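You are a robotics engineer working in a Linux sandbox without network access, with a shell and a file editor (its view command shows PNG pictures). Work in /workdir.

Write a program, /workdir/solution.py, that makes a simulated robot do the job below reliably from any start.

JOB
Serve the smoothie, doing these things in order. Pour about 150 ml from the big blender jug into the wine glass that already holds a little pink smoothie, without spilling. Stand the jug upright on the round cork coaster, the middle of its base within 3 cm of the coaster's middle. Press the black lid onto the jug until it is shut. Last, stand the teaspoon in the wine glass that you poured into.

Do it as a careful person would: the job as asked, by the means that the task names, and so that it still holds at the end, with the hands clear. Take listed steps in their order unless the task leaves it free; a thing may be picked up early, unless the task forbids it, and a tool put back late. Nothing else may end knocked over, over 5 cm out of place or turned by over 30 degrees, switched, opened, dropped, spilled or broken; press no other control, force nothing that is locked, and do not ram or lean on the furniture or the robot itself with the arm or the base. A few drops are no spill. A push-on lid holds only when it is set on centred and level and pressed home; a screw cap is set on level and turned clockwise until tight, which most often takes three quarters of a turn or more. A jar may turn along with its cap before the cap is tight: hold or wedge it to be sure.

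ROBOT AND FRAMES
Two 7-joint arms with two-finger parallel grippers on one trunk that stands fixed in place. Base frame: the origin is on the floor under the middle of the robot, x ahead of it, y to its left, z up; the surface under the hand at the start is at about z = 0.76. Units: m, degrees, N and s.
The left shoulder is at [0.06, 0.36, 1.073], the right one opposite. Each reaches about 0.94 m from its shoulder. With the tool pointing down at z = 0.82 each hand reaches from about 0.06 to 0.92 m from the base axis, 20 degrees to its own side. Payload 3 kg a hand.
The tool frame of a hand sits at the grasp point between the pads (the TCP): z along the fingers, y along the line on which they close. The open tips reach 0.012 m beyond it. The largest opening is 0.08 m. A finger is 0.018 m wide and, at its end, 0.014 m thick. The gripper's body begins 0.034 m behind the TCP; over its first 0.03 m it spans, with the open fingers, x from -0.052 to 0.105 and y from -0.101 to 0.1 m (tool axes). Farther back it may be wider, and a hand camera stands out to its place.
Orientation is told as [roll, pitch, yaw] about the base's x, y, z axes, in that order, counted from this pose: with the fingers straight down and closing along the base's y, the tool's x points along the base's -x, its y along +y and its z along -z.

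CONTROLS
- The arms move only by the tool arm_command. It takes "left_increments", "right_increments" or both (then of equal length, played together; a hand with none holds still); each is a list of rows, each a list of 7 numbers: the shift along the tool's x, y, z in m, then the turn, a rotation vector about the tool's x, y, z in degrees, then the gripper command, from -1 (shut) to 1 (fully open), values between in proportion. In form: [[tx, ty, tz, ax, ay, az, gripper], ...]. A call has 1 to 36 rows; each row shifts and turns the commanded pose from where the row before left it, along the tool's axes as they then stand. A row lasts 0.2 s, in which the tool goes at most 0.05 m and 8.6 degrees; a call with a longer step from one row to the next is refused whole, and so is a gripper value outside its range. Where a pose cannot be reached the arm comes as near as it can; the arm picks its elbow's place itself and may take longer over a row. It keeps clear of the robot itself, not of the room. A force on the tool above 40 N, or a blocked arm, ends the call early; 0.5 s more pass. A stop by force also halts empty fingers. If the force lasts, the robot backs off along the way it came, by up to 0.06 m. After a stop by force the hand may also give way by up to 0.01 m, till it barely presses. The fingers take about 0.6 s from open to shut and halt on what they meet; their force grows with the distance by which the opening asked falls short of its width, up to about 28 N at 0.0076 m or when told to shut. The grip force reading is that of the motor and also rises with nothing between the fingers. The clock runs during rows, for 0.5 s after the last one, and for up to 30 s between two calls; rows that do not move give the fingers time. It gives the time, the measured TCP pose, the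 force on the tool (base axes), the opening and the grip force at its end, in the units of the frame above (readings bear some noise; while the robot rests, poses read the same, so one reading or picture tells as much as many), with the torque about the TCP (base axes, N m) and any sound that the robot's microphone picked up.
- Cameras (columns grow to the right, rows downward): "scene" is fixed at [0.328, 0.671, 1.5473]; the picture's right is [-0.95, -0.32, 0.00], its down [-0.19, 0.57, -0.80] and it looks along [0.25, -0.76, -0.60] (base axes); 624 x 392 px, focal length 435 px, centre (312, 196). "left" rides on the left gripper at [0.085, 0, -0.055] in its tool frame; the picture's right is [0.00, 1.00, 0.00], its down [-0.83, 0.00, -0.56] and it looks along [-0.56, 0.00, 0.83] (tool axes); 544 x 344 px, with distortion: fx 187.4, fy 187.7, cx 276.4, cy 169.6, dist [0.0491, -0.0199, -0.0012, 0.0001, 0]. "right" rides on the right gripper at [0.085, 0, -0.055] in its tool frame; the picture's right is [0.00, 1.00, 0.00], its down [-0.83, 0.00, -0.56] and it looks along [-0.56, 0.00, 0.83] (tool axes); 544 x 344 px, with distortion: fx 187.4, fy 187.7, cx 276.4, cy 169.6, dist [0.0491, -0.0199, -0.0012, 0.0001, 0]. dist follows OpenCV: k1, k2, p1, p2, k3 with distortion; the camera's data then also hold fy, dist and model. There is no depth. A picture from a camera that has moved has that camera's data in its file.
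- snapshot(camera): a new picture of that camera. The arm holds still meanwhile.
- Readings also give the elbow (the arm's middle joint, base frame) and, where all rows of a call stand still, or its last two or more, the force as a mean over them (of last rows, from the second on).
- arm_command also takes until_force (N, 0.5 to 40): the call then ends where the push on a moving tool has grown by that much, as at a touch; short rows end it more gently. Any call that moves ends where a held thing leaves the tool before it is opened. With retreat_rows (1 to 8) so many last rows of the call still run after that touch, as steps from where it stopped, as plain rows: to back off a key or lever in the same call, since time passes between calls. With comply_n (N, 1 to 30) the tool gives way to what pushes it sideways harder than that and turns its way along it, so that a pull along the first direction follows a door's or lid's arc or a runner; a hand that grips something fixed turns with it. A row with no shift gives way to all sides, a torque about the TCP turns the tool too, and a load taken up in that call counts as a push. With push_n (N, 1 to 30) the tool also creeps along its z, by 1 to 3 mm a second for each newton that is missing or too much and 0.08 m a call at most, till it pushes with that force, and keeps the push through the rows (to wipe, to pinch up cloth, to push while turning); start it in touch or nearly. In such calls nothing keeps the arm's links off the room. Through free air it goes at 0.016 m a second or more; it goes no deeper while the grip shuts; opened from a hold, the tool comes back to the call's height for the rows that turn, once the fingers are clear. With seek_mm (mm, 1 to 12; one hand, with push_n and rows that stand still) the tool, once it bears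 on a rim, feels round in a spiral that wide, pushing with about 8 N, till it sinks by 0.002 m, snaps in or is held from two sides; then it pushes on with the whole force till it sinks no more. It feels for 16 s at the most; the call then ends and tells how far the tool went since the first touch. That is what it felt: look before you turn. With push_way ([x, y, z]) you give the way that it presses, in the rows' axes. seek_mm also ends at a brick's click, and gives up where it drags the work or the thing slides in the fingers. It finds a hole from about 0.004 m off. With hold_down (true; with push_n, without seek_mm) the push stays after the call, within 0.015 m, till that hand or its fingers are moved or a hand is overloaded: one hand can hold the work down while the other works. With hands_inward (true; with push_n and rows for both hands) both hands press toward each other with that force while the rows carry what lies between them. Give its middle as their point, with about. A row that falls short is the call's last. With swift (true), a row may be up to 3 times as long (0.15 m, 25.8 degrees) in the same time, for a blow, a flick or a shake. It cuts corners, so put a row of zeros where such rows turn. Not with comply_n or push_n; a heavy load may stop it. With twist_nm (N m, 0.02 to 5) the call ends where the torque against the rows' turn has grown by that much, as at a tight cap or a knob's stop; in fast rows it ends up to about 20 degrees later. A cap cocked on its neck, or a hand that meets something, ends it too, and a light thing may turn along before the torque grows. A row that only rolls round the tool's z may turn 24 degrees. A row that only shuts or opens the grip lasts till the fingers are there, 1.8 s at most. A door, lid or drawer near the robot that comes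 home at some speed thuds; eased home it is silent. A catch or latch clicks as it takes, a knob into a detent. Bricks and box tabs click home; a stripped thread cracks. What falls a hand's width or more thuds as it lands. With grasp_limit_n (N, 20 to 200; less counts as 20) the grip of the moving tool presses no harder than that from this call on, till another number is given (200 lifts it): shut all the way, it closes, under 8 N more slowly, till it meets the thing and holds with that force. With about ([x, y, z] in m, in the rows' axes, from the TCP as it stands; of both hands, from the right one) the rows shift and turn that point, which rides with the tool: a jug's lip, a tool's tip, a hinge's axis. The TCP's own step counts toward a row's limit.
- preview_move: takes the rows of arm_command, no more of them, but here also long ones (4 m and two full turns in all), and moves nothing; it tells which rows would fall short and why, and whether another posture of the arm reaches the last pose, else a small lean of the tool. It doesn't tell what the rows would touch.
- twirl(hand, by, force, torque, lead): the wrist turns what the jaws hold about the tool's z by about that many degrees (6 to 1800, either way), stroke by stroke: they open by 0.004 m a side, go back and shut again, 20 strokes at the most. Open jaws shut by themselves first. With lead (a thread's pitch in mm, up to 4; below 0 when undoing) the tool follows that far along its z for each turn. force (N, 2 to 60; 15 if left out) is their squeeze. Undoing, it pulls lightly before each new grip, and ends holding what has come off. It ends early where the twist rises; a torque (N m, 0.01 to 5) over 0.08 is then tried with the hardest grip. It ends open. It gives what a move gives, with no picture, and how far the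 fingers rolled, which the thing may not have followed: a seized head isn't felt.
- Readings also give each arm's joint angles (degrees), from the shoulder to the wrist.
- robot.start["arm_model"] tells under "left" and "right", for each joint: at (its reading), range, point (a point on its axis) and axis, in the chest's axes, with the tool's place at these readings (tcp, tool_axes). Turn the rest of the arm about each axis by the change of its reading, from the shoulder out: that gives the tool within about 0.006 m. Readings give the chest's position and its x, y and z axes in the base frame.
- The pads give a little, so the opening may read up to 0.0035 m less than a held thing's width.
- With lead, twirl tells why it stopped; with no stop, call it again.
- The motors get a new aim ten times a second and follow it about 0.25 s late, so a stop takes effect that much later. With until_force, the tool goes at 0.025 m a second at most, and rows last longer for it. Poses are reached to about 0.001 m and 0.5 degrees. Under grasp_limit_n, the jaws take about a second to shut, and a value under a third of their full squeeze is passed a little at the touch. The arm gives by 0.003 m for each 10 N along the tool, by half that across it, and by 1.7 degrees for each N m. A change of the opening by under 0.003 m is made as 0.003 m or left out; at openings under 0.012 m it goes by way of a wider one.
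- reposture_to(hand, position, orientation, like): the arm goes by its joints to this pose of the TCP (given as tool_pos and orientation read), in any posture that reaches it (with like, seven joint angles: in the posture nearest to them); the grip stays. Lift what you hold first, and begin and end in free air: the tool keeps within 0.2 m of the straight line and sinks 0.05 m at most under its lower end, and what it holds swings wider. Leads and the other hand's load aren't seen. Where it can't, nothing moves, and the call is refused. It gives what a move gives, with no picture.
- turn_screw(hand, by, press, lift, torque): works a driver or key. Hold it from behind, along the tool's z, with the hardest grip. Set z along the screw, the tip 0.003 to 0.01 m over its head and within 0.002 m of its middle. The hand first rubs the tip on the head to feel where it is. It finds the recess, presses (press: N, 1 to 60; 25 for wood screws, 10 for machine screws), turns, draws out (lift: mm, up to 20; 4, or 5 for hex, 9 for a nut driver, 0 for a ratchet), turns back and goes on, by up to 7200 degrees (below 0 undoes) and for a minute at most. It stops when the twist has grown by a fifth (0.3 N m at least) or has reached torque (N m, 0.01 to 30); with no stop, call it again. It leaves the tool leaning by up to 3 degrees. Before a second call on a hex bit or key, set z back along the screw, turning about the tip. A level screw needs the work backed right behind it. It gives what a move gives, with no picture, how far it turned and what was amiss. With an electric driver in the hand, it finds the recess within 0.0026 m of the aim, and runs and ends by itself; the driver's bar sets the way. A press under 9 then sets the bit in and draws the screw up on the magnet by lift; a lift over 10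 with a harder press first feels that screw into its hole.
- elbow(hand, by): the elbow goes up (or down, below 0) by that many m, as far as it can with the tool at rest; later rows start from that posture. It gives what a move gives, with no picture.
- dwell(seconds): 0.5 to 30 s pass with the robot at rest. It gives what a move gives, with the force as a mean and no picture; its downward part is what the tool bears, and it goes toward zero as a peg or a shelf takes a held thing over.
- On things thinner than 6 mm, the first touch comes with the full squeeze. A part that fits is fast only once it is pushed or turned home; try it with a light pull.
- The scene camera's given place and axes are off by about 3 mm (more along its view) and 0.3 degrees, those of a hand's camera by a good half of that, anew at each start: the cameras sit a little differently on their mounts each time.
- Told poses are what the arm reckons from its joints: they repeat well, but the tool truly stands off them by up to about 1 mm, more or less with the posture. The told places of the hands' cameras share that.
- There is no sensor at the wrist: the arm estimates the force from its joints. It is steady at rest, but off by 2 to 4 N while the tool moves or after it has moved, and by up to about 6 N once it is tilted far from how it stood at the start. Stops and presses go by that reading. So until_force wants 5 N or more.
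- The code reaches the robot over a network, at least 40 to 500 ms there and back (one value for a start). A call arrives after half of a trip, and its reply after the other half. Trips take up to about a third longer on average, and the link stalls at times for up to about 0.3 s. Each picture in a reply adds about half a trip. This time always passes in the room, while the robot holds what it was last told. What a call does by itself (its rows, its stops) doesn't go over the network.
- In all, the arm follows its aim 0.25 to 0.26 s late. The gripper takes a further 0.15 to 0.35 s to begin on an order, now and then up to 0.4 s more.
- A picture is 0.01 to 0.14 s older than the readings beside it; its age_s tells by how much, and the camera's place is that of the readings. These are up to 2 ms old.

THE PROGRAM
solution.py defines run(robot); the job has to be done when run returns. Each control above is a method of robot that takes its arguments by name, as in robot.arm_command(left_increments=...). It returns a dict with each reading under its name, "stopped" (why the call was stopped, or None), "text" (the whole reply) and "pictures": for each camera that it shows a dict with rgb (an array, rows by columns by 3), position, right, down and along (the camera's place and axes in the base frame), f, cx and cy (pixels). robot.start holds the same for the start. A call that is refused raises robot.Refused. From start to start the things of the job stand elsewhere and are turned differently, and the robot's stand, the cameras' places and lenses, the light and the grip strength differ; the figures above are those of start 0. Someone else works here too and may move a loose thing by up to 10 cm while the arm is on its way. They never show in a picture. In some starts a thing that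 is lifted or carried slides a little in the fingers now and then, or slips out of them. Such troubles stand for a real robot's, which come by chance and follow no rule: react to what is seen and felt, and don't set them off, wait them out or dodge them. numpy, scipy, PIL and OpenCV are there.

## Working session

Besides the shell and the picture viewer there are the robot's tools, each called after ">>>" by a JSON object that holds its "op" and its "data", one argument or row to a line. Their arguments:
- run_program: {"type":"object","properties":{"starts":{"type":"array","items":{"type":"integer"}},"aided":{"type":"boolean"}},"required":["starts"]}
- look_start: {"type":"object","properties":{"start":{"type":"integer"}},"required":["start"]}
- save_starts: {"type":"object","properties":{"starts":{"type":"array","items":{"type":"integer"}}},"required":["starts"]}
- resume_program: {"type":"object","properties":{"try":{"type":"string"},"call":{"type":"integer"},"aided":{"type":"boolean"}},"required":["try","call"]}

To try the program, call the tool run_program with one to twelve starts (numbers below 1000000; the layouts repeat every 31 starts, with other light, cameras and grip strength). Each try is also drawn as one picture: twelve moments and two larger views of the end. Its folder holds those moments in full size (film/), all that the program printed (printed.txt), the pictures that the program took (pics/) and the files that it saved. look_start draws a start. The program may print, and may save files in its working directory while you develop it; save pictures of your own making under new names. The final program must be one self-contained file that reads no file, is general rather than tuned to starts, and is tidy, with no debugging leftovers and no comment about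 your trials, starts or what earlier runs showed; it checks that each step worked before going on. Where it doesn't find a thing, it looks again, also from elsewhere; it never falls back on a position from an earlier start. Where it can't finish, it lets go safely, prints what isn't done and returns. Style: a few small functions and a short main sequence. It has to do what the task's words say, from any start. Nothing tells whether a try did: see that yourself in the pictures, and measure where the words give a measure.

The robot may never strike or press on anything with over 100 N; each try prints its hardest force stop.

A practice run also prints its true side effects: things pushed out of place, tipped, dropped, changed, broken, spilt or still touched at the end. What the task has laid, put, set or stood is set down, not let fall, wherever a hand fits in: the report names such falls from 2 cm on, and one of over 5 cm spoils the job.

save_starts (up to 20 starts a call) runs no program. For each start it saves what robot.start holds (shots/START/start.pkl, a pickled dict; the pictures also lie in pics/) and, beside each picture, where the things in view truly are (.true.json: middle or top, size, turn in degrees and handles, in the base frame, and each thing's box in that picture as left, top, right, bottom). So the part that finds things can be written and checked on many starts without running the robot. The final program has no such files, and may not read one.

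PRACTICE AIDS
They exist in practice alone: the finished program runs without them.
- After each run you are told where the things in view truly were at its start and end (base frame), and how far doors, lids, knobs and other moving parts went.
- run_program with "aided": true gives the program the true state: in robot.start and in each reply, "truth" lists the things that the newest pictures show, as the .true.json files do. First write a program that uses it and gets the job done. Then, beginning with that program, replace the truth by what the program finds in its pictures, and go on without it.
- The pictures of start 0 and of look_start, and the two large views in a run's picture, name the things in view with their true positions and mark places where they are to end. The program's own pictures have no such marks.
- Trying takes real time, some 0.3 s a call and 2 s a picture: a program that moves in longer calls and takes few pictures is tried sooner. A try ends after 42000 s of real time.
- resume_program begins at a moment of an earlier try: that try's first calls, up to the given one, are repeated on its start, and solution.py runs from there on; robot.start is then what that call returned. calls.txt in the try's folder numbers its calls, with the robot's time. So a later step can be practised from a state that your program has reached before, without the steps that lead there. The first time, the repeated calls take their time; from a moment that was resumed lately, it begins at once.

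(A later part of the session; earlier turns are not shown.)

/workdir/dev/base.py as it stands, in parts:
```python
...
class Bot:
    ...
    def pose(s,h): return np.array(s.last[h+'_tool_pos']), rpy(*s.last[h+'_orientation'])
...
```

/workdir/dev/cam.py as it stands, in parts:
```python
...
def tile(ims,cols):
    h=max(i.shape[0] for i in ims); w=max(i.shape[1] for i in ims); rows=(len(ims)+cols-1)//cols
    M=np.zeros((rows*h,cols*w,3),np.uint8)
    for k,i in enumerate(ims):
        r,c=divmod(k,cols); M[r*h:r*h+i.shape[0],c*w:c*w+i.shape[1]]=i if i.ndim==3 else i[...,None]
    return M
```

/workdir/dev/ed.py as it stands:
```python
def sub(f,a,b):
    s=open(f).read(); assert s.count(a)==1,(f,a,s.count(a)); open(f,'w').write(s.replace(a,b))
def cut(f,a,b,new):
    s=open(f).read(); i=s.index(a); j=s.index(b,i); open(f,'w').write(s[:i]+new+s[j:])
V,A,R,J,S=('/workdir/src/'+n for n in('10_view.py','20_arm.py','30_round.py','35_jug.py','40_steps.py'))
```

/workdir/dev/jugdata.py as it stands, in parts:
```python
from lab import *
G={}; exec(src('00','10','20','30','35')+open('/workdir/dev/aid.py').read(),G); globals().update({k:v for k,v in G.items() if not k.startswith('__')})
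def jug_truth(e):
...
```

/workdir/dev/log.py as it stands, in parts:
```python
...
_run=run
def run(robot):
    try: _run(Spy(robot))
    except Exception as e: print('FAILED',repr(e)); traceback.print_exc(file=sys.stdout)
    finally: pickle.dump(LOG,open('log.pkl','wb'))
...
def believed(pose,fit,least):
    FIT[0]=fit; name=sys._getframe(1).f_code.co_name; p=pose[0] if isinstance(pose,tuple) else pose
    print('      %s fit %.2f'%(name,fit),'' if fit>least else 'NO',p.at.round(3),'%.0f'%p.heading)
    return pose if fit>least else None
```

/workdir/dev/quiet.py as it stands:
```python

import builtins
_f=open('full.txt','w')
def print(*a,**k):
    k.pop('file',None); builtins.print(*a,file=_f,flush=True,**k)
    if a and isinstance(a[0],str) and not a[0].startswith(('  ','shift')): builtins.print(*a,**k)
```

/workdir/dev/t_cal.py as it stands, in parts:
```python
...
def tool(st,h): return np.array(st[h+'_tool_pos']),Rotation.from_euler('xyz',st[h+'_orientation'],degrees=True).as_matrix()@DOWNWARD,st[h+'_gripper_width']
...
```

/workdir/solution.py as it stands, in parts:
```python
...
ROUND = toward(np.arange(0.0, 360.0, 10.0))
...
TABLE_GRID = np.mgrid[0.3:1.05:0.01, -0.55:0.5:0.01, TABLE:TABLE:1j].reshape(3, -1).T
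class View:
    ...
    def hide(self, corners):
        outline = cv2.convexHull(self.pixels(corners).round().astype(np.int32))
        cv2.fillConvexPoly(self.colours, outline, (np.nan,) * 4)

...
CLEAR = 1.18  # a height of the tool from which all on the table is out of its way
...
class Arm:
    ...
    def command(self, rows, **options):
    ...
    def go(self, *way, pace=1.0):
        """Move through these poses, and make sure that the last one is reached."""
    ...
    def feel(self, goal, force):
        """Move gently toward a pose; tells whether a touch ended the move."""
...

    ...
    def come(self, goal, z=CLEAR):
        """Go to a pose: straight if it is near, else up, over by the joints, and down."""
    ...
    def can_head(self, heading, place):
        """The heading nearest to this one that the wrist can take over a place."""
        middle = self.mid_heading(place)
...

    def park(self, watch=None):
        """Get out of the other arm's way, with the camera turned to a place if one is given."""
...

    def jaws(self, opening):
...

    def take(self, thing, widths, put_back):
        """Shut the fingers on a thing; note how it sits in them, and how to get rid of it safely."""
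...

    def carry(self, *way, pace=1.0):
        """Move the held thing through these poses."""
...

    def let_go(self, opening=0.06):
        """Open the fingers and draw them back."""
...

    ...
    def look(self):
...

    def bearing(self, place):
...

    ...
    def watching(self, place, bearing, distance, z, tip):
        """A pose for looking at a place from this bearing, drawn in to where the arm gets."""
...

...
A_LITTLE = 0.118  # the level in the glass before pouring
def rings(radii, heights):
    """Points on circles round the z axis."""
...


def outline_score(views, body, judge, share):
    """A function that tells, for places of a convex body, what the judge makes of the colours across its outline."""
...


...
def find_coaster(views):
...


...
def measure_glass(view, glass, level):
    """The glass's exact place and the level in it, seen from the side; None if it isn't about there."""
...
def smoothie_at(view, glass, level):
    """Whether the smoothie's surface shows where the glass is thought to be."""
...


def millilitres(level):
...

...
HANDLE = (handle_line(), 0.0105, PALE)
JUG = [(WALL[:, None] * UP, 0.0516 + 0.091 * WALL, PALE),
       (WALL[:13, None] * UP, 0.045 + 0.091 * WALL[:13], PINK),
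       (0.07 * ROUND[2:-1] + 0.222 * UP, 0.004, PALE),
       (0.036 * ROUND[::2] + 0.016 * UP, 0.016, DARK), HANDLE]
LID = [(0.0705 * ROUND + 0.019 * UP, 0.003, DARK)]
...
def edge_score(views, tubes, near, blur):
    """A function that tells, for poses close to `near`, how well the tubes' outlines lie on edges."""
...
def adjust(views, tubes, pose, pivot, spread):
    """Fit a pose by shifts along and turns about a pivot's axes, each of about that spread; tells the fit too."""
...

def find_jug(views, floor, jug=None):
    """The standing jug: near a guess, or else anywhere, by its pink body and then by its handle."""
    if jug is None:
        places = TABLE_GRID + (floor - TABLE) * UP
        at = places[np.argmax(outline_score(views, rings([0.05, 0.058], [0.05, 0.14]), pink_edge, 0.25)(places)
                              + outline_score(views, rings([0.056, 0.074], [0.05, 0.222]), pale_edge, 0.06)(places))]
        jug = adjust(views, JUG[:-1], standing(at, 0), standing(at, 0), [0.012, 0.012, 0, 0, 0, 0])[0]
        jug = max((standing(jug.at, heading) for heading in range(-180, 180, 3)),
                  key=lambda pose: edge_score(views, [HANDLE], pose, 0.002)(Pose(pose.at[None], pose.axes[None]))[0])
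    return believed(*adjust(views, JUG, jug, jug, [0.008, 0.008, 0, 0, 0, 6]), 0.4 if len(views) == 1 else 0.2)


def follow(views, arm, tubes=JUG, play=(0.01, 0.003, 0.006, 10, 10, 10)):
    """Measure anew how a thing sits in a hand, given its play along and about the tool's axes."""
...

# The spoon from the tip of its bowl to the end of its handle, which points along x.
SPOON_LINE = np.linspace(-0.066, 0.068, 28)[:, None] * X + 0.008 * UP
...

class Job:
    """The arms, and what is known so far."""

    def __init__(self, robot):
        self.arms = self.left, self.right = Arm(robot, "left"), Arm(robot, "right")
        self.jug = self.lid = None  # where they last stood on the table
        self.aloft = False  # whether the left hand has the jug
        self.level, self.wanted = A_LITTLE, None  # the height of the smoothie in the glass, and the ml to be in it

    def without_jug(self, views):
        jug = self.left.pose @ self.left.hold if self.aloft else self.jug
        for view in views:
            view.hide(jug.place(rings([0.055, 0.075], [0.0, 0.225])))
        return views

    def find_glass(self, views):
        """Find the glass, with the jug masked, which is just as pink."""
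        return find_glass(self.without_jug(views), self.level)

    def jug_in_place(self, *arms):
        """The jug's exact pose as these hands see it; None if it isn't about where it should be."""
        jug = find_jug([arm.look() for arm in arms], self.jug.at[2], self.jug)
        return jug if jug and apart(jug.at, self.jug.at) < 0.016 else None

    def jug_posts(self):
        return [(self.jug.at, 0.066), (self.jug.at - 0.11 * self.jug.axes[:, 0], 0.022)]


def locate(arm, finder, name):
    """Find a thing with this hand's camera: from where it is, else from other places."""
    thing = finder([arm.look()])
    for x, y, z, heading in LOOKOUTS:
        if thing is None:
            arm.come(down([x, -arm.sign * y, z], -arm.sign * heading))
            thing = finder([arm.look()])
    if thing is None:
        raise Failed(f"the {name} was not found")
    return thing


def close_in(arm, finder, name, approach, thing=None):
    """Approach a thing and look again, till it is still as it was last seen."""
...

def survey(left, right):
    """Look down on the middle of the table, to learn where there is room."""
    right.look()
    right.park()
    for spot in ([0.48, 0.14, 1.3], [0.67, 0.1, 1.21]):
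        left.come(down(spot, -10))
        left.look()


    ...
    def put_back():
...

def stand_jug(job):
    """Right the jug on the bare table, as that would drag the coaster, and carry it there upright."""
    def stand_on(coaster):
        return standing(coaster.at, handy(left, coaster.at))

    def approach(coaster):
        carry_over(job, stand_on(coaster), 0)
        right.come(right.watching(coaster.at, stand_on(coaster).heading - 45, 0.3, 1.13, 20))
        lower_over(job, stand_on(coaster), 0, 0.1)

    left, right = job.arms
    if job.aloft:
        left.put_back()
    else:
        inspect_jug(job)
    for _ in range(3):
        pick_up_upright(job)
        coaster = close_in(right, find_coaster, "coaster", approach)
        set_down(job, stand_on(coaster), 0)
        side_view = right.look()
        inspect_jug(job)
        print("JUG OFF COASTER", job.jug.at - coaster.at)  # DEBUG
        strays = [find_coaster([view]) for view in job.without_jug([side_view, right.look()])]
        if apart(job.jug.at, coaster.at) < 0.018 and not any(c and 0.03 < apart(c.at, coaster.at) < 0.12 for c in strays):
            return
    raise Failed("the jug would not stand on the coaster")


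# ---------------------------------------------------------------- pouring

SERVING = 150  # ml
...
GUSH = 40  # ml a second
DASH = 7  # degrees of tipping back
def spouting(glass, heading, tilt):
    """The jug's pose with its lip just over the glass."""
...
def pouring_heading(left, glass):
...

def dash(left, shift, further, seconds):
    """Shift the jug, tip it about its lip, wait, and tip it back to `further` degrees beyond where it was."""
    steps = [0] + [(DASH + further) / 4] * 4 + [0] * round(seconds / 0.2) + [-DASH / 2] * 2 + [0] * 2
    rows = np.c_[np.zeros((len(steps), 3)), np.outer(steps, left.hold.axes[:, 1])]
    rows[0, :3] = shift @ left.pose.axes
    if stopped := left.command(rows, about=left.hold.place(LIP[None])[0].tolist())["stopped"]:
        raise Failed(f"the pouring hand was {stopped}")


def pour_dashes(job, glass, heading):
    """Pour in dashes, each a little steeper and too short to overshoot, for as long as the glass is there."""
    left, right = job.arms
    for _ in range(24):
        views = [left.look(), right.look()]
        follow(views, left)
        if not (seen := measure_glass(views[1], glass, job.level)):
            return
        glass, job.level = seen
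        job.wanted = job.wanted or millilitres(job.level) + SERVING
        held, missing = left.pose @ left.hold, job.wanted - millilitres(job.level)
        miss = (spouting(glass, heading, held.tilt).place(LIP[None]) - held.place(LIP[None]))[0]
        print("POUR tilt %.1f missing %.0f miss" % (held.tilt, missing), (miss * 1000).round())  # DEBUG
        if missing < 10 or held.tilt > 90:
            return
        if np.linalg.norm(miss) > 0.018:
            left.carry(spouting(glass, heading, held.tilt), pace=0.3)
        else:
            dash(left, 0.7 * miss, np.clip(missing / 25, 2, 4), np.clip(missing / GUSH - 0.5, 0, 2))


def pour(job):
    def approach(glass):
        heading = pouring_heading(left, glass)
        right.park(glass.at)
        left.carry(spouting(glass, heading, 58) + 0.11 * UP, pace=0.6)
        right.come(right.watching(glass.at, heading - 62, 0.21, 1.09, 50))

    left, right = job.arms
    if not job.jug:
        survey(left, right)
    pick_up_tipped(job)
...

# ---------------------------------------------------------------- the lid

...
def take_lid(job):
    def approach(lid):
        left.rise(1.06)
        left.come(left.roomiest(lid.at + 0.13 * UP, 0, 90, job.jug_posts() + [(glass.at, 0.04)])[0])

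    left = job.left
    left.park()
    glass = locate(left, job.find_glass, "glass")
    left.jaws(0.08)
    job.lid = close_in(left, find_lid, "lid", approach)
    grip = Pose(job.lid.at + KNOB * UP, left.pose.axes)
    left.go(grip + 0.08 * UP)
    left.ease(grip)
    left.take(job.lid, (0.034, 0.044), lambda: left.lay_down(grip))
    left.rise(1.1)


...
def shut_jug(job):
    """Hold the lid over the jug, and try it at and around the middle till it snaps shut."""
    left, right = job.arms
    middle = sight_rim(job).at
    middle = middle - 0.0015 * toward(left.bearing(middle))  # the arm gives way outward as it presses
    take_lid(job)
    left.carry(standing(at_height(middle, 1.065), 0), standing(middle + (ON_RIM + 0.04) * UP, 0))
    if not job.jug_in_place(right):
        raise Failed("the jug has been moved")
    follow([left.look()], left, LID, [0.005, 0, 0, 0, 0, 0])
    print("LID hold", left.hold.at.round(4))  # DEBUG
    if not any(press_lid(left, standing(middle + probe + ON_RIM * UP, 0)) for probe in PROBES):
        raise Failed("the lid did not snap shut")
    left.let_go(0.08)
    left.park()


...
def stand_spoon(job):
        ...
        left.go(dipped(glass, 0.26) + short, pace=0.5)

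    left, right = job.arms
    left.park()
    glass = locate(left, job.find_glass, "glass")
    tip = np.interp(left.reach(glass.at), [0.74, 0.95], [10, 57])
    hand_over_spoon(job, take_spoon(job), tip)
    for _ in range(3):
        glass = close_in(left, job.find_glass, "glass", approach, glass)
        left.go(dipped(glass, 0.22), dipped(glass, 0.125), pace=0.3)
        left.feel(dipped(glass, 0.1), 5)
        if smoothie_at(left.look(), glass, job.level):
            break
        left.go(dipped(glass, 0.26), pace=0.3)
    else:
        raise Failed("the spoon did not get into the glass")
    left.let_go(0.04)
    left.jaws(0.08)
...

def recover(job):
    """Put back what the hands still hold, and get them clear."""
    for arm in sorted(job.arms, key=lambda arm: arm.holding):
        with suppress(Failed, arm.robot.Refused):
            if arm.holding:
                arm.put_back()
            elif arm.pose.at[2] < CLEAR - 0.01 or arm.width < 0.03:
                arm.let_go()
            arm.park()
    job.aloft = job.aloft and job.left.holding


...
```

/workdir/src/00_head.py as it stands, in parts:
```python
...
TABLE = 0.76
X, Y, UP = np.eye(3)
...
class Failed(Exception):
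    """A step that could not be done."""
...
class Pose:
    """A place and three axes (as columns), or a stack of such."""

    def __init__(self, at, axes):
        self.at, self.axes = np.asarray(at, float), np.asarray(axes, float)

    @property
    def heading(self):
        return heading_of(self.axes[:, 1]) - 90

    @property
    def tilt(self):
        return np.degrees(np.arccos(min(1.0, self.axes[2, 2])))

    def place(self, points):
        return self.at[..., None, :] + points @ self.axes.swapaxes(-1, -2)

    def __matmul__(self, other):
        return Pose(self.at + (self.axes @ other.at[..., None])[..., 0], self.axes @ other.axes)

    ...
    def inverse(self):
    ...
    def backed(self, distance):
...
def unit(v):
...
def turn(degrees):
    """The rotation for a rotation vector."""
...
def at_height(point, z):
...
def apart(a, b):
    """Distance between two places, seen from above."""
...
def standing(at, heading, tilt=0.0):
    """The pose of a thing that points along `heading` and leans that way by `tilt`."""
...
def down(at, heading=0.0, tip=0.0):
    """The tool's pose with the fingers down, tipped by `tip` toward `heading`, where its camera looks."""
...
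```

```bash
cd /workdir; cp -r src /tmp/src_before_ctx; cd dev; cat > /tmp/e1.py <<'EOF'
import sys; sys.path.insert(0,'/workdir/dev')
from ed import *
H='/workdir/src/00_head.py'
sub(H,'''    def place(self, points):''','''    @property
    def lean(self):
        """The turn, about its own axes, by which it is off the upright."""
        return np.degrees(np.cross(self.axes[2], UP) / np.sinc(self.tilt / 180))

    def place(self, points):''')

cut(J,'def find_jug(','# The spoon from the tip','''def fit_jug(views, guess):
    return adjust(views, JUG, guess, guess, [0.008, 0.008, 0, 0, 0, 6])


def find_jug(views, was=None):
    """The standing jug, at a pink body or where it was: first its wall is fitted, then its handle."""
    def fit_at(place):
        at = adjust(views, JUG[:-1], standing(place, 0), standing(place, 0), [0.012, 0.012, 0, 0, 0, 0])[0].at
        turned = [standing(at, heading) for heading in range(-180, 180, 3)]
        fits = [edge_score(views, [HANDLE], jug, 0.002)(Pose(at[None], jug.axes[None])) for jug in turned]
        return fit_jug(views, turned[np.argmax(fits)])

    places = TABLE_GRID + (was.at[2] - TABLE if was else 0) * UP
    pink = places[np.argmax(outline_score(views, rings([0.05, 0.058], [0.05, 0.14]), pink_edge, 0.25)(places)
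                            + outline_score(views, rings([0.056, 0.074], [0.05, 0.222]), pale_edge, 0.06)(places))]
    return believed(*max(map(fit_at, [pink, was.at] if was else [pink]), key=lambda found: found[1]), 0.4)


def follow_jug(views, tool, was):
    """The held jug's pose: about as it was, or slid along its handle, or swung down from the top of that."""
    swung = standing(was.at, was.heading, 48)
    guesses = [was] + [Pose(tool.at - jug.axes @ HANDLE[0][point], jug.axes)
                       for jug, point in ((was, 6), (was, 9), (was, 12), (swung, 7))]
    poses, fits = zip(*[adjust(views, JUG, guess, tool, [0.01, 0.003, 0.006, 10, 10, 10]) for guess in guesses])
    print("      follow", np.round(fits, 2))  # DEBUG
    return poses[np.argmax(np.add(fits, [0.02, 0, 0, 0, 0]))]


''')

cut(S,'class Job:','def locate(','''class Job:
    """The arms, and what is known so far."""

    def __init__(self, robot):
        self.arms = self.left, self.right = Arm(robot, "left"), Arm(robot, "right")
        self.jug = self.glass = self.lid = None  # where they last stood on the table
        self.stand = None  # where the jug has room to tip
        self.aloft = False  # whether the left hand has the jug
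        self.level, self.wanted = A_LITTLE, None  # the height of the smoothie in the glass, and the ml to be in it

    @property
    def held(self):
        return self.left.pose @ self.left.hold

    @property
    def slid(self):
        """Whether the jug has slid so far through the fingers that it can't be poured from."""
        return self.left.hold.inverse().at[2] > 0.158 or not self.left.holding

    def see_held_jug(self):
        """Measure how the jug now hangs in the left hand; gives the right hand's view."""
        views = [self.left.look(), self.right.look()]
        self.left.hold = self.left.pose.inverse() @ follow_jug(views, self.left.pose, self.held)
        print("      held tilt %.1f tcp" % self.held.tilt, (self.left.hold.inverse().at * 1000).round())  # DEBUG
        return views[1]

    def without_jug(self, views):
        for view in views:
            view.hide((self.held if self.aloft else self.jug).place(rings([0.055, 0.075], [0.0, 0.225])))
        return views

    def find_glass(self, views):
        """Find the glass, with the jug masked, which is just as pink."""
        glass = find_glass(self.without_jug(views), self.level)
        self.glass = glass or self.glass
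        return glass

    def jug_in_place(self, *arms):
        """The jug's pose as these hands see it; None if it isn't where it was."""
        jug = believed(*fit_jug([arm.look() for arm in arms], self.jug), 0.4 / len(arms))
        return jug if jug and apart(jug.at, self.jug.at) < 0.012 else None

    def jug_posts(self):
        return [(self.jug.at, 0.066), (self.jug.at - 0.11 * self.jug.axes[:, 0], 0.022)]


''')

cut(S,'def survey(','def stand_jug(','''def survey(job):
    """Look down on the table, to find the jug and the glass and to learn where there is room."""
    left, right = job.arms
    right.look()
    right.park()
    job.jug, job.glass = locate(right, lambda views: find_jug(views, job.jug), "jug"), None
    for spot in ([0.48, 0.14, 1.3], [0.67, 0.1, 1.21]):
        left.come(down(spot, -10))
        job.find_glass([left.look()])
    left.park()
    with suppress(Failed):
        job.glass = job.glass or locate(left, job.find_glass, "glass")
    job.glass = job.glass or locate(right, job.find_glass, "glass")


# ---------------------------------------------------------------- handling the jug

def side_grip(roll, skew, short):
    return Pose([-0.119, -short, 0.145], turn(-skew * UP) @ turn(-roll * Y) @ np.c_[UP, X, Y])


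# Grips on the handle, in the jug's frame. The jug is too heavy to stay upright in a plain PINCH, which
# holds it only when tipped, near its balance; rolled fingers JAM the handle and carry it nearly upright.
TOP_GRIP, PINCH, JAM = down([-0.1, 0, 0.2]), side_grip(5, 19, 0.001), side_grip(40, 16, 0.004)
LIP = np.array([0.069, 0, 0.225])
BALANCE = 55  # the tilt at which the pinched jug leaves the table
CARRY = 0.995  # height of the jug's foot on its way
# Points that the jug needs free to stand and to tip over its toe.
SWEEP = np.r_[0.035 * ROUND[::6], [[x, y, z] for x in np.linspace(0.12, 0.24, 5)
                                   for y in np.linspace(-0.06, 0.06, 5) for z in (0.55 * x + 0.01, 0.18)]]


def handy(left, place, share=0.0):
    """A heading for the spout that suits the left arm at this place; shares of -1 and 1 are its limits."""
    reach = left.reach(place)
    middle = left.bearing(place) + np.interp(reach, [0.4, 0.6, 0.8], [25, -8, -35])
    return middle + share * np.interp(reach, [0.63, 0.8], [25, 8])


def toe(lean):
    """The point of the jug's foot that is lowest at this lean."""
    return 0.047 * unit(np.cross(lean + 0.01 * Y, UP))


def leaning(stand, lean):
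    """The jug's pose when it is tipped over its toe from a standing pose."""
    axes = stand.axes @ turn(lean)
    return Pose(stand.at + (stand.axes - axes) @ toe(lean), axes)


def hanging(job, stand):
    """The held jug's pose at a standing pose, but leaning as it hangs, short of pouring."""
    return leaning(stand, job.held.lean * BALANCE / max(BALANCE, job.held.tilt))


def tipping_place(job):
    """A standing pose where the jug has room to tip: if it may be, the place it was lifted from."""
    left, right = job.arms
    places = np.r_[[job.jug.at], np.mgrid[0.42:0.68:0.02, -0.16:0.2:0.02, TABLE:TABLE:1j].reshape(3, -1).T]
    places, shares = np.repeat(places, 9, 0), np.tile(np.linspace(-1, 1, 9), len(places))
    stands = Pose(places, turn(handy(left, places, shares)[:, None] * UP))
    points = stands.place(SWEEP)
    room = np.max([view.room(points) for view in left.overviews + right.overviews], 0)
    room[apart(points, job.jug.at) < 0.045] = 1
    room = np.min([room, apart(points, job.glass.at) - 0.05, points[..., 1] + 0.26], (0, 2))
    away = apart(places, job.jug.at)
    best = np.argmax(np.minimum(room, 0.025) - 0.003 * shares ** 2 - 0.007 * (away > 0) - 0.005 * away)
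    print("PLACE", places[best], shares[best], room[best].round(3), room[:9].max().round(3))  # DEBUG
    return Pose(stands.at[best], stands.axes[best])


def over_handle(right, jug):
    grip = jug @ TOP_GRIP
    return down(grip.at + 0.1 * UP, right.can_head(jug.heading, grip.at))


def inspect_jug(job):
    """Find the standing jug's exact pose from close above."""
    def approach(jug):
        job.jug = jug
        right.come(over_handle(right, jug))

    left, right = job.arms
    left.park()
    job.jug = close_in(right, lambda views: find_jug(views, job.jug), "jug", approach, job.jug)


def turn_jug(job):
    """Turn the jug where it stands, by the top of its handle, till the left hand can take it."""
    left, right = job.arms
    for _ in range(5):
        inspect_jug(job)
        jug, wanted = job.jug, handy(left, job.jug.at)
        if handy(left, jug.at, -1) - 7 < jug.heading < handy(left, jug.at, 1) + 7:
            return
        hover = over_handle(right, jug)
        wanted = right.can_head(wanted, (standing(jug.at, wanted) @ TOP_GRIP).at)
        right.jaws(0.066)
        right.come(hover)
        if not right.feel(hover + -0.1 * UP, 8):
            right.jaws(0)
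            if right.width > 0.012:
                headings = np.linspace(right.can_head(jug.heading, hover.at), wanted, 36)
                right.go(*[standing(jug.at, heading) @ TOP_GRIP for heading in headings])
                job.jug = standing(jug.at, wanted)
        right.let_go(0.066)
    raise Failed("the jug could not be turned")


def grasp_jug(job, grip):
    """Shut the left hand on the handle of the standing jug."""
    left, right = job.arms
    for _ in range(4):
        turn_jug(job)
        right.park(job.jug.at)
        left.jaws(0.06)
        left.come((job.jug @ grip).backed(0.07))
        if job.jug_in_place(left, right):
            left.go((job.jug @ grip).backed(0.05))
            if not left.feel(job.jug @ grip, 10):
                with suppress(Failed):
                    return left.take(job.jug, (0.015, 0.05), lambda: put_down(job))
            left.let_go()
    raise Failed("the jug's handle could not be grasped")


def carry_over(job, stand):
    """Raise the jug, and take it to high above a standing pose."""
    job.right.park(stand.at)
    above = hanging(job, Pose(at_height(stand.at, CARRY), stand.axes))
    job.left.carry(job.held + max(0.0, above.at[2] - job.held.at[2]) * UP, above, pace=0.6)


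def lower_over(job, stand, height):
    job.see_held_jug()
    job.left.carry(hanging(job, stand + height * UP), pace=0.5)


def set_down(job, stand):
    """Lower the jug till its toe touches, right it there, where the table bears it, and let go."""
    left = job.left
    if job.held.at[2] > TABLE + 0.18:
        lower_over(job, stand, 0.1)
    lower_over(job, stand, 0.015)
    if left.feel(left.pose + -0.06 * UP, 7):
        lean = job.held.lean
        gap = job.held.place(toe(lean)[None])[0, 2] - stand.at[2]
        print("DOWN lean", lean.round(), "gap %.4f" % gap)  # DEBUG
        shares = np.linspace(1, 0, int(job.held.tilt / 5) + 2)[1:]
        left.carry(*[leaning(stand + share * gap * UP, share * lean) for share in shares], pace=0.5)
    job.jug, job.aloft = stand, False
    left.let_go()


def put_down(job):
    """Stand the held jug where it has room to tip."""
    job.right.park(job.held.at)
    job.see_held_jug()
    job.stand = tipping_place(job)
    carry_over(job, job.stand)
    set_down(job, job.stand)


def pick_up_upright(job):
    left = job.left
    grasp_jug(job, JAM)
    job.aloft = True
    left.go(left.pose + 0.03 * UP, pace=0.15)
    left.carry(Pose(at_height(job.jug.at, CARRY), job.jug.axes), pace=0.5)


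def pick_up_tipped(job):
    """Move the jug to where it has room, tip it over its toe till it hangs in balance, and lift it."""
    def has_room():
        return job.stand and apart(job.jug.at, job.stand.at) < 0.025

    left = job.left
    for _ in range(6):
        if not has_room():
            pick_up_upright(job)
            put_down(job)
        grasp_jug(job, PINCH)
        if not has_room():
            left.let_go()
            continue
        job.aloft = True
        left.carry(*[leaning(job.jug, tilt * Y) for tilt in np.linspace(0, BALANCE, 13)[1:]], pace=0.5)
        carry_over(job, job.jug)
        job.see_held_jug()
        if not job.slid:
            return
        put_down(job)
    raise Failed("the jug did not stay in the fingers")


''')

cut(S,'def stand_jug(','# ---------------------------------------------------------------- pouring','''def stand_jug(job):
    """Carry the jug to the coaster upright, as righting it there would drag the coaster along."""
    def stand_on(coaster):
        return standing(coaster.at, handy(left, coaster.at))

    def approach(coaster):
        carry_over(job, stand_on(coaster))
        right.come(right.watching(coaster.at, stand_on(coaster).heading - 45, 0.3, 1.13, 20))
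        lower_over(job, stand_on(coaster), 0.1)

    left, right = job.arms
    for _ in range(4):
        if job.aloft:
            put_down(job)
        pick_up_upright(job)
        job.see_held_jug()
        if job.held.tilt > 25:
            continue
        coaster = close_in(right, find_coaster, "coaster", approach)
        set_down(job, stand_on(coaster))
        side_view = right.look()
        inspect_jug(job)
        print("JUG OFF COASTER", job.jug.at - coaster.at)  # DEBUG
        strays = [find_coaster([view]) for view in job.without_jug([side_view, right.look()])]
        if apart(job.jug.at, coaster.at) < 0.018 and not any(c and 0.03 < apart(c.at, coaster.at) < 0.12 for c in strays):
            return
    raise Failed("the jug would not stand on the coaster")


''')

cut(S,'def dash(','# ---------------------------------------------------------------- the lid','''def dash(left, shift, further, seconds):
    """Shift the jug, tip it about its lip, wait, and tip it back to `further` degrees beyond where it was."""
    steps = [0] + [(DASH + further) / 4] * 4 + [0] * round(seconds / 0.2) + [-DASH / 2] * 2 + [0] * 2
    rows = np.c_[np.zeros((len(steps), 3)), np.outer(steps, left.hold.axes[:, 1])]
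    rows[0, :3] = shift @ left.pose.axes
    return left.command(rows, about=left.hold.place(LIP[None])[0].tolist())


def pour_dashes(job, heading):
    """Pour in dashes, each a little steeper and too short to overshoot, while the glass is there and the grip holds."""
    for _ in range(24):
        if not (seen := measure_glass(job.see_held_jug(), job.glass, job.level)):
            return
        job.glass, job.level = seen
        job.wanted = job.wanted or millilitres(job.level) + SERVING
        missing, aim = job.wanted - millilitres(job.level), spouting(job.glass, heading, job.held.tilt)
        miss = (aim.place(LIP[None]) - job.held.place(LIP[None]))[0]
        print("POUR tilt %.1f missing %.0f miss" % (job.held.tilt, missing), (miss * 1000).round())  # DEBUG
        if missing < 10 or job.slid or job.held.tilt > 90:
            return
        if np.linalg.norm(miss) > 0.018:
            job.left.carry(aim, pace=0.3)
        elif dash(job.left, 0.7 * miss, np.clip(missing / 25, 2, 4), np.clip(missing / GUSH - 0.5, 0, 2))["stopped"]:
            return


def pour(job):
    def approach(glass):
        heading = pouring_heading(left, glass)
        right.park(glass.at)
        left.carry(spouting(glass, heading, 58) + 0.11 * UP, pace=0.6)
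        right.come(right.watching(glass.at, heading - 62, 0.21, 1.09, 50))

    left, right = job.arms
    survey(job)
    for _ in range(5):
        if not job.aloft:
            pick_up_tipped(job)
        heading = pouring_heading(left, close_in(right, job.find_glass, "glass", approach, job.glass))
        for height in (0.04, 0.0):
            job.see_held_jug()
            left.carry(spouting(job.glass, heading, 60) + height * UP, pace=0.5)
        pour_dashes(job, heading)
        left.carry(spouting(job.glass, heading, 60), spouting(job.glass, heading, 58) + 0.02 * UP, pace=0.5)
        if job.wanted and millilitres(job.level) > job.wanted - 20:
            return
        if job.slid:
            put_down(job)
    raise Failed("too little came out of the jug")


''')
sub(S,'''job.jug_posts() + [(glass.at, 0.04)])[0])

    left = job.left
    left.park()
    glass = locate(left, job.find_glass, "glass")
''','''job.jug_posts() + [(job.glass.at, 0.04)])[0])

    left = job.left
    left.park()
''')
sub(S,'''    follow([left.look()], left, LID, [0.005, 0, 0, 0, 0, 0])
''','''    left.hold = left.pose.inverse() @ adjust([left.look()], LID, job.held, left.pose, [0.005, 0, 0, 0, 0, 0])[0]
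''')
sub(S,'''    glass = locate(left, job.find_glass, "glass")
    tip = np.interp(left.reach(glass.at), [0.74, 0.95], [10, 57])''','''    tip = np.interp(left.reach(job.glass.at), [0.74, 0.95], [10, 57])''')
sub(S,'''"glass", approach, glass)
        left.go(dipped''','''"glass", approach, job.glass)
        left.go(dipped''')
sub(S,'''    left.jaws(0.08)
    left.park(glass.at)
    locate(left, job.find_glass, "glass")
''','''    left.jaws(0.08)
    if not smoothie_at(left.look(), glass, job.level):
        raise Failed("the glass is not where it stood")
    left.park(glass.at)
''')
cut(S,'def recover(','def run(','''def free_hands(job):
    """Put back what the hands still hold, and get them clear; tells whether that worked."""
    def laden(arm):
        return arm.holding or (job.aloft and arm is job.left)

    for _ in range(3):
        for arm in sorted(job.arms, key=laden):
            with suppress(Failed, arm.robot.Refused):
                if laden(arm):
                    arm.put_back()
                elif arm.pose.at[2] < CLEAR - 0.01 or arm.width < 0.03:
                    arm.let_go()
                arm.park()
        if not any(map(laden, job.arms)):
            return True
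    return False


def attempt(step, job):
    for _ in range(4):
        try:
            step(job)
            return True
        except (Failed, job.left.robot.Refused) as trouble:
            print(f"Trouble: {trouble}.")
            if not free_hands(job):
                break
    return False


''')
EOF
python3 /tmp/e1.py && cd /workdir && ./mk.sh dev/log.py dev/quiet.py && python3 -m pyflakes solution.py 2>/dev/null | head; grep -n "follow(\|TOE\|see_held_jug(" src/*.py; cat dev/lab.py dev/jugdata.py
```

```text
src/40_steps.py:28:    def see_held_jug(self):
src/40_steps.py:215:    job.see_held_jug()
src/40_steps.py:238:    job.see_held_jug()
src/40_steps.py:269:        job.see_held_jug()
src/40_steps.py:291:        job.see_held_jug()
src/40_steps.py:335:        if not (seen := measure_glass(job.see_held_jug(), job.glass, job.level)):
src/40_steps.py:364:            job.see_held_jug()
import sys,pickle,json,glob,os; sys.path.insert(0,'/workdir/dev')
import numpy as np, cv2
np.set_printoptions(precision=4, suppress=True, linewidth=200)
from cam import tile
from layouts import layout
def src(*names):
    return ''.join(open(f).read() for n in names for f in sorted(glob.glob(f'/workdir/src/{n}*.py')))
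def start(s): return pickle.load(open(f'/workdir/shots/{s}/start.pkl','rb'))
def canvas(v,k=2): return cv2.resize(v.picture['rgb'][...,::-1],None,fx=k,fy=k,interpolation=cv2.INTER_CUBIC)
def dots(im,v,P,col=(0,255,0),k=2,r=1):
    for u in v.pixels(np.asarray(P,float).reshape(-1,3)):
        if np.all(np.abs(u)<3000): cv2.circle(im,tuple(int(round(a)) for a in (u+0.5)*k-0.5),r,col,-1)
    return im
def start_view(G,st,h):
    from scipy.spatial.transform import Rotation
    P=G['Pose'](st[h+'_tool_pos'],Rotation.from_euler('xyz',st[h+'_orientation'],degrees=True).as_matrix()@np.diag([-1.,1,-1])); w=st[h+'_gripper_width']
    v=G['View'](st['pictures'][h],P.axes@G['camera_shift'](st['pictures'][h],P,w)); v.hide_gripper(P,w); return v
def load_run(name):
    d=f'/workdir/runs/{name}'; L=pickle.load(open(d+'/log.pkl','rb'))
    F=sorted(f for f in glob.glob(d+'/pics/*.png') if not os.path.basename(f).startswith('000'))
    F=F[len(F)-len(L):]
    for e,f in zip(L,F):
        assert e['cam'] in f,(f,e['cam']); e['file']=f; e['run']=name
    return L
def pose_of(G,r,h):
    from scipy.spatial.transform import Rotation
    return G['Pose'](r[h+'_tool_pos'],Rotation.from_euler('xyz',r[h+'_orientation'],degrees=True).as_matrix()@np.diag([-1.,1,-1]))
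def view_of(G,e,hide=True):
    p=dict(e['pic']); p['rgb']=cv2.imread(e['file'])[...,::-1]; h=e['cam']
    if h=='scene': return G['View'](p)
    P=pose_of(G,e['r'],h); v=G['View'](p,P.axes@e['shift']); v.tool=P
    if hide: v.hide_gripper(P,e['r'][h+'_gripper_width'])
    return v
def grid(ims,cols,out='a'):
    h=max(i.shape[0] for i in ims); w=max(i.shape[1] for i in ims); M=np.zeros((-(-len(ims)//cols)*h,cols*w,3),np.uint8)
    for k,i in enumerate(ims): r,c=divmod(k,cols); M[r*h:r*h+i.shape[0],c*w:c*w+i.shape[1]]=i
    cv2.imwrite(f'/workdir/v/{out}.png',M)
def label(im,t):
    im=np.ascontiguousarray(im); cv2.putText(im,str(t),(3,14),0,0.5,(0,255,255),1); return im
from lab import *
G={}; exec(src('00','10','20','30','35')+open('/workdir/dev/aid.py').read(),G); globals().update({k:v for k,v in G.items() if not k.startswith('__')})
def jug_truth(e):
    for t in e['pic']['truth'] or []:
        if t['name']=='blender jug':
            if t.get('tilt',0)<1: return standing(np.array(t['centre'])+0.031*toward(t['yaw'])-0.1125*UP,t['yaw'])
            return jugfull(t)
def entries(runs):
    out=[]
    for r in runs:
        try: out+=load_run(r)
        except Exception as x: print(r,repr(x))
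    return out
```

>>> {"op": "run_program", "data": {
  "starts": [65,92],
  "aided": true
}}

```text
start 65: the program ran to its end; ended at 506 s after 205 calls; force stops 0; side effects: jug tipped; spilled 119 ml or g; spilled 37 ml, which were soaked up; something was spilt; picture: runs/045_start65/film.png
truly, at the start (base frame, m): blender jug middle [0.616, 0.0, 0.873], turned 90.0 degrees; wine glass middle [0.851, 0.148, 0.86], turned 106.0 degrees; coaster middle [0.458, -0.027, 0.763], turned -82.0 degrees; teaspoon middle [0.453, -0.242, 0.767], turned 81.0 degrees; wine glass middle [0.725, -0.245, 0.86], turned -90.0 degrees; tall glass middle [0.72, -0.345, 0.835], turned -90.0 degrees
truly, at the end (base frame, m): blender jug middle [0.554, 0.231, 0.819], turned -74.0 degrees; wine glass middle [0.851, 0.148, 0.86], turned 106.0 degrees; coaster middle [0.458, -0.027, 0.763], turned -82.0 degrees; teaspoon middle [0.453, -0.242, 0.767], turned 81.0 degrees
PLACE [0.52 0.06 0.76] -1.0 0.021 0.01
DOWN lean [-6. 10.  0.] gap 0.0010
POUR tilt 60.5 missing 150 miss [-1. -4. -1.]
POUR tilt 63.6 missing 129 miss [ 1.  1. -4.]
POUR tilt 67.3 missing 67 miss [ 0.  2. -6.]
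POUR tilt 69.8 missing 20 miss [ 0.  4. -6.]
POUR tilt 71.1 missing 10 miss [ 0.  4. -3.]
PLACE [0.52   0.0581 0.76  ] -1.0 0.019 0.019
DOWN lean [-4. 52.  0.] gap -0.0007
Trouble: the left hand was stopped in row 1 (left hand): the held thing left the tool; the commanded pose is now the measured one.
PLACE [0.5178 0.0571 0.76  ] -1.0 0.017 0.017
Trouble: the jug was not found.
Trouble: the jug was not found.
Trouble: the jug was not found.
Not done: standing the jug on the coaster; pressing the lid on; standing the spoon in the glass.

start 92: the program ran to its end; ended at 539 s after 253 calls; force stops 0; side effects: none; picture: runs/045_start92/film.png
truly, at the start (base frame, m): blender jug middle [0.62, -0.081, 0.873], turned 90.0 degrees; wine glass middle [0.709, 0.15, 0.86], turned 176.0 degrees; coaster middle [0.453, -0.013, 0.763], turned 108.0 degrees; teaspoon middle [0.486, -0.227, 0.767], turned 118.0 degrees; wine glass middle [0.725, -0.245, 0.86], turned -90.0 degrees; blender lid middle [0.528, 0.292, 0.782], turned -90.0 degrees; paper straw middle [0.823, 0.386, 0.868], turned -84.0 degrees; paper straw middle [0.795, 0.435, 0.868], turned 145.0 degrees; paper straw middle [0.802, 0.441, 0.868], turned 134.0 degrees; paper straw middle [0.835, 0.389, 0.868], turned -50.0 degrees; paper straw middle [0.842, 0.396, 0.868], turned -37.0 degrees
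truly, at the end (base frame, m): blender jug middle [0.424, 0.002, 0.879], turned -46.0 degrees; wine glass middle [0.709, 0.15, 0.86], turned 176.0 degrees; coaster middle [0.453, -0.013, 0.763], turned 108.0 degrees; teaspoon middle [0.694, 0.157, 0.923], turned -17.0 degrees
PLACE [0.6  0.08 0.76] 0.5 0.018 0.0
DOWN lean [-1.  3.  0.] gap -0.0115
POUR tilt 60.0 missing 150 miss [-0. -1.  0.]
POUR tilt 63.7 missing 101 miss [-1. -1. -5.]
POUR tilt 67.5 missing 25 miss [ 1. -1. -4.]
POUR tilt 69.2 missing 7 miss [-0.  1. -4.]
PLACE [0.58 0.04 0.76] 0.0 0.02 0.009
DOWN lean [ 1. 55. -0.] gap 0.0004
DOWN lean [-6.  5.  0.] gap -0.0053
JUG OFF COASTER [-0.009  -0.0095  0.    ]
LID hold [-0.0022 -0.0007  0.0353]
LID sunk 0.0105 [ 0.0018 -0.0025 -0.013 ] snap
SPOON skew -1 True []
The smoothie is served.
```

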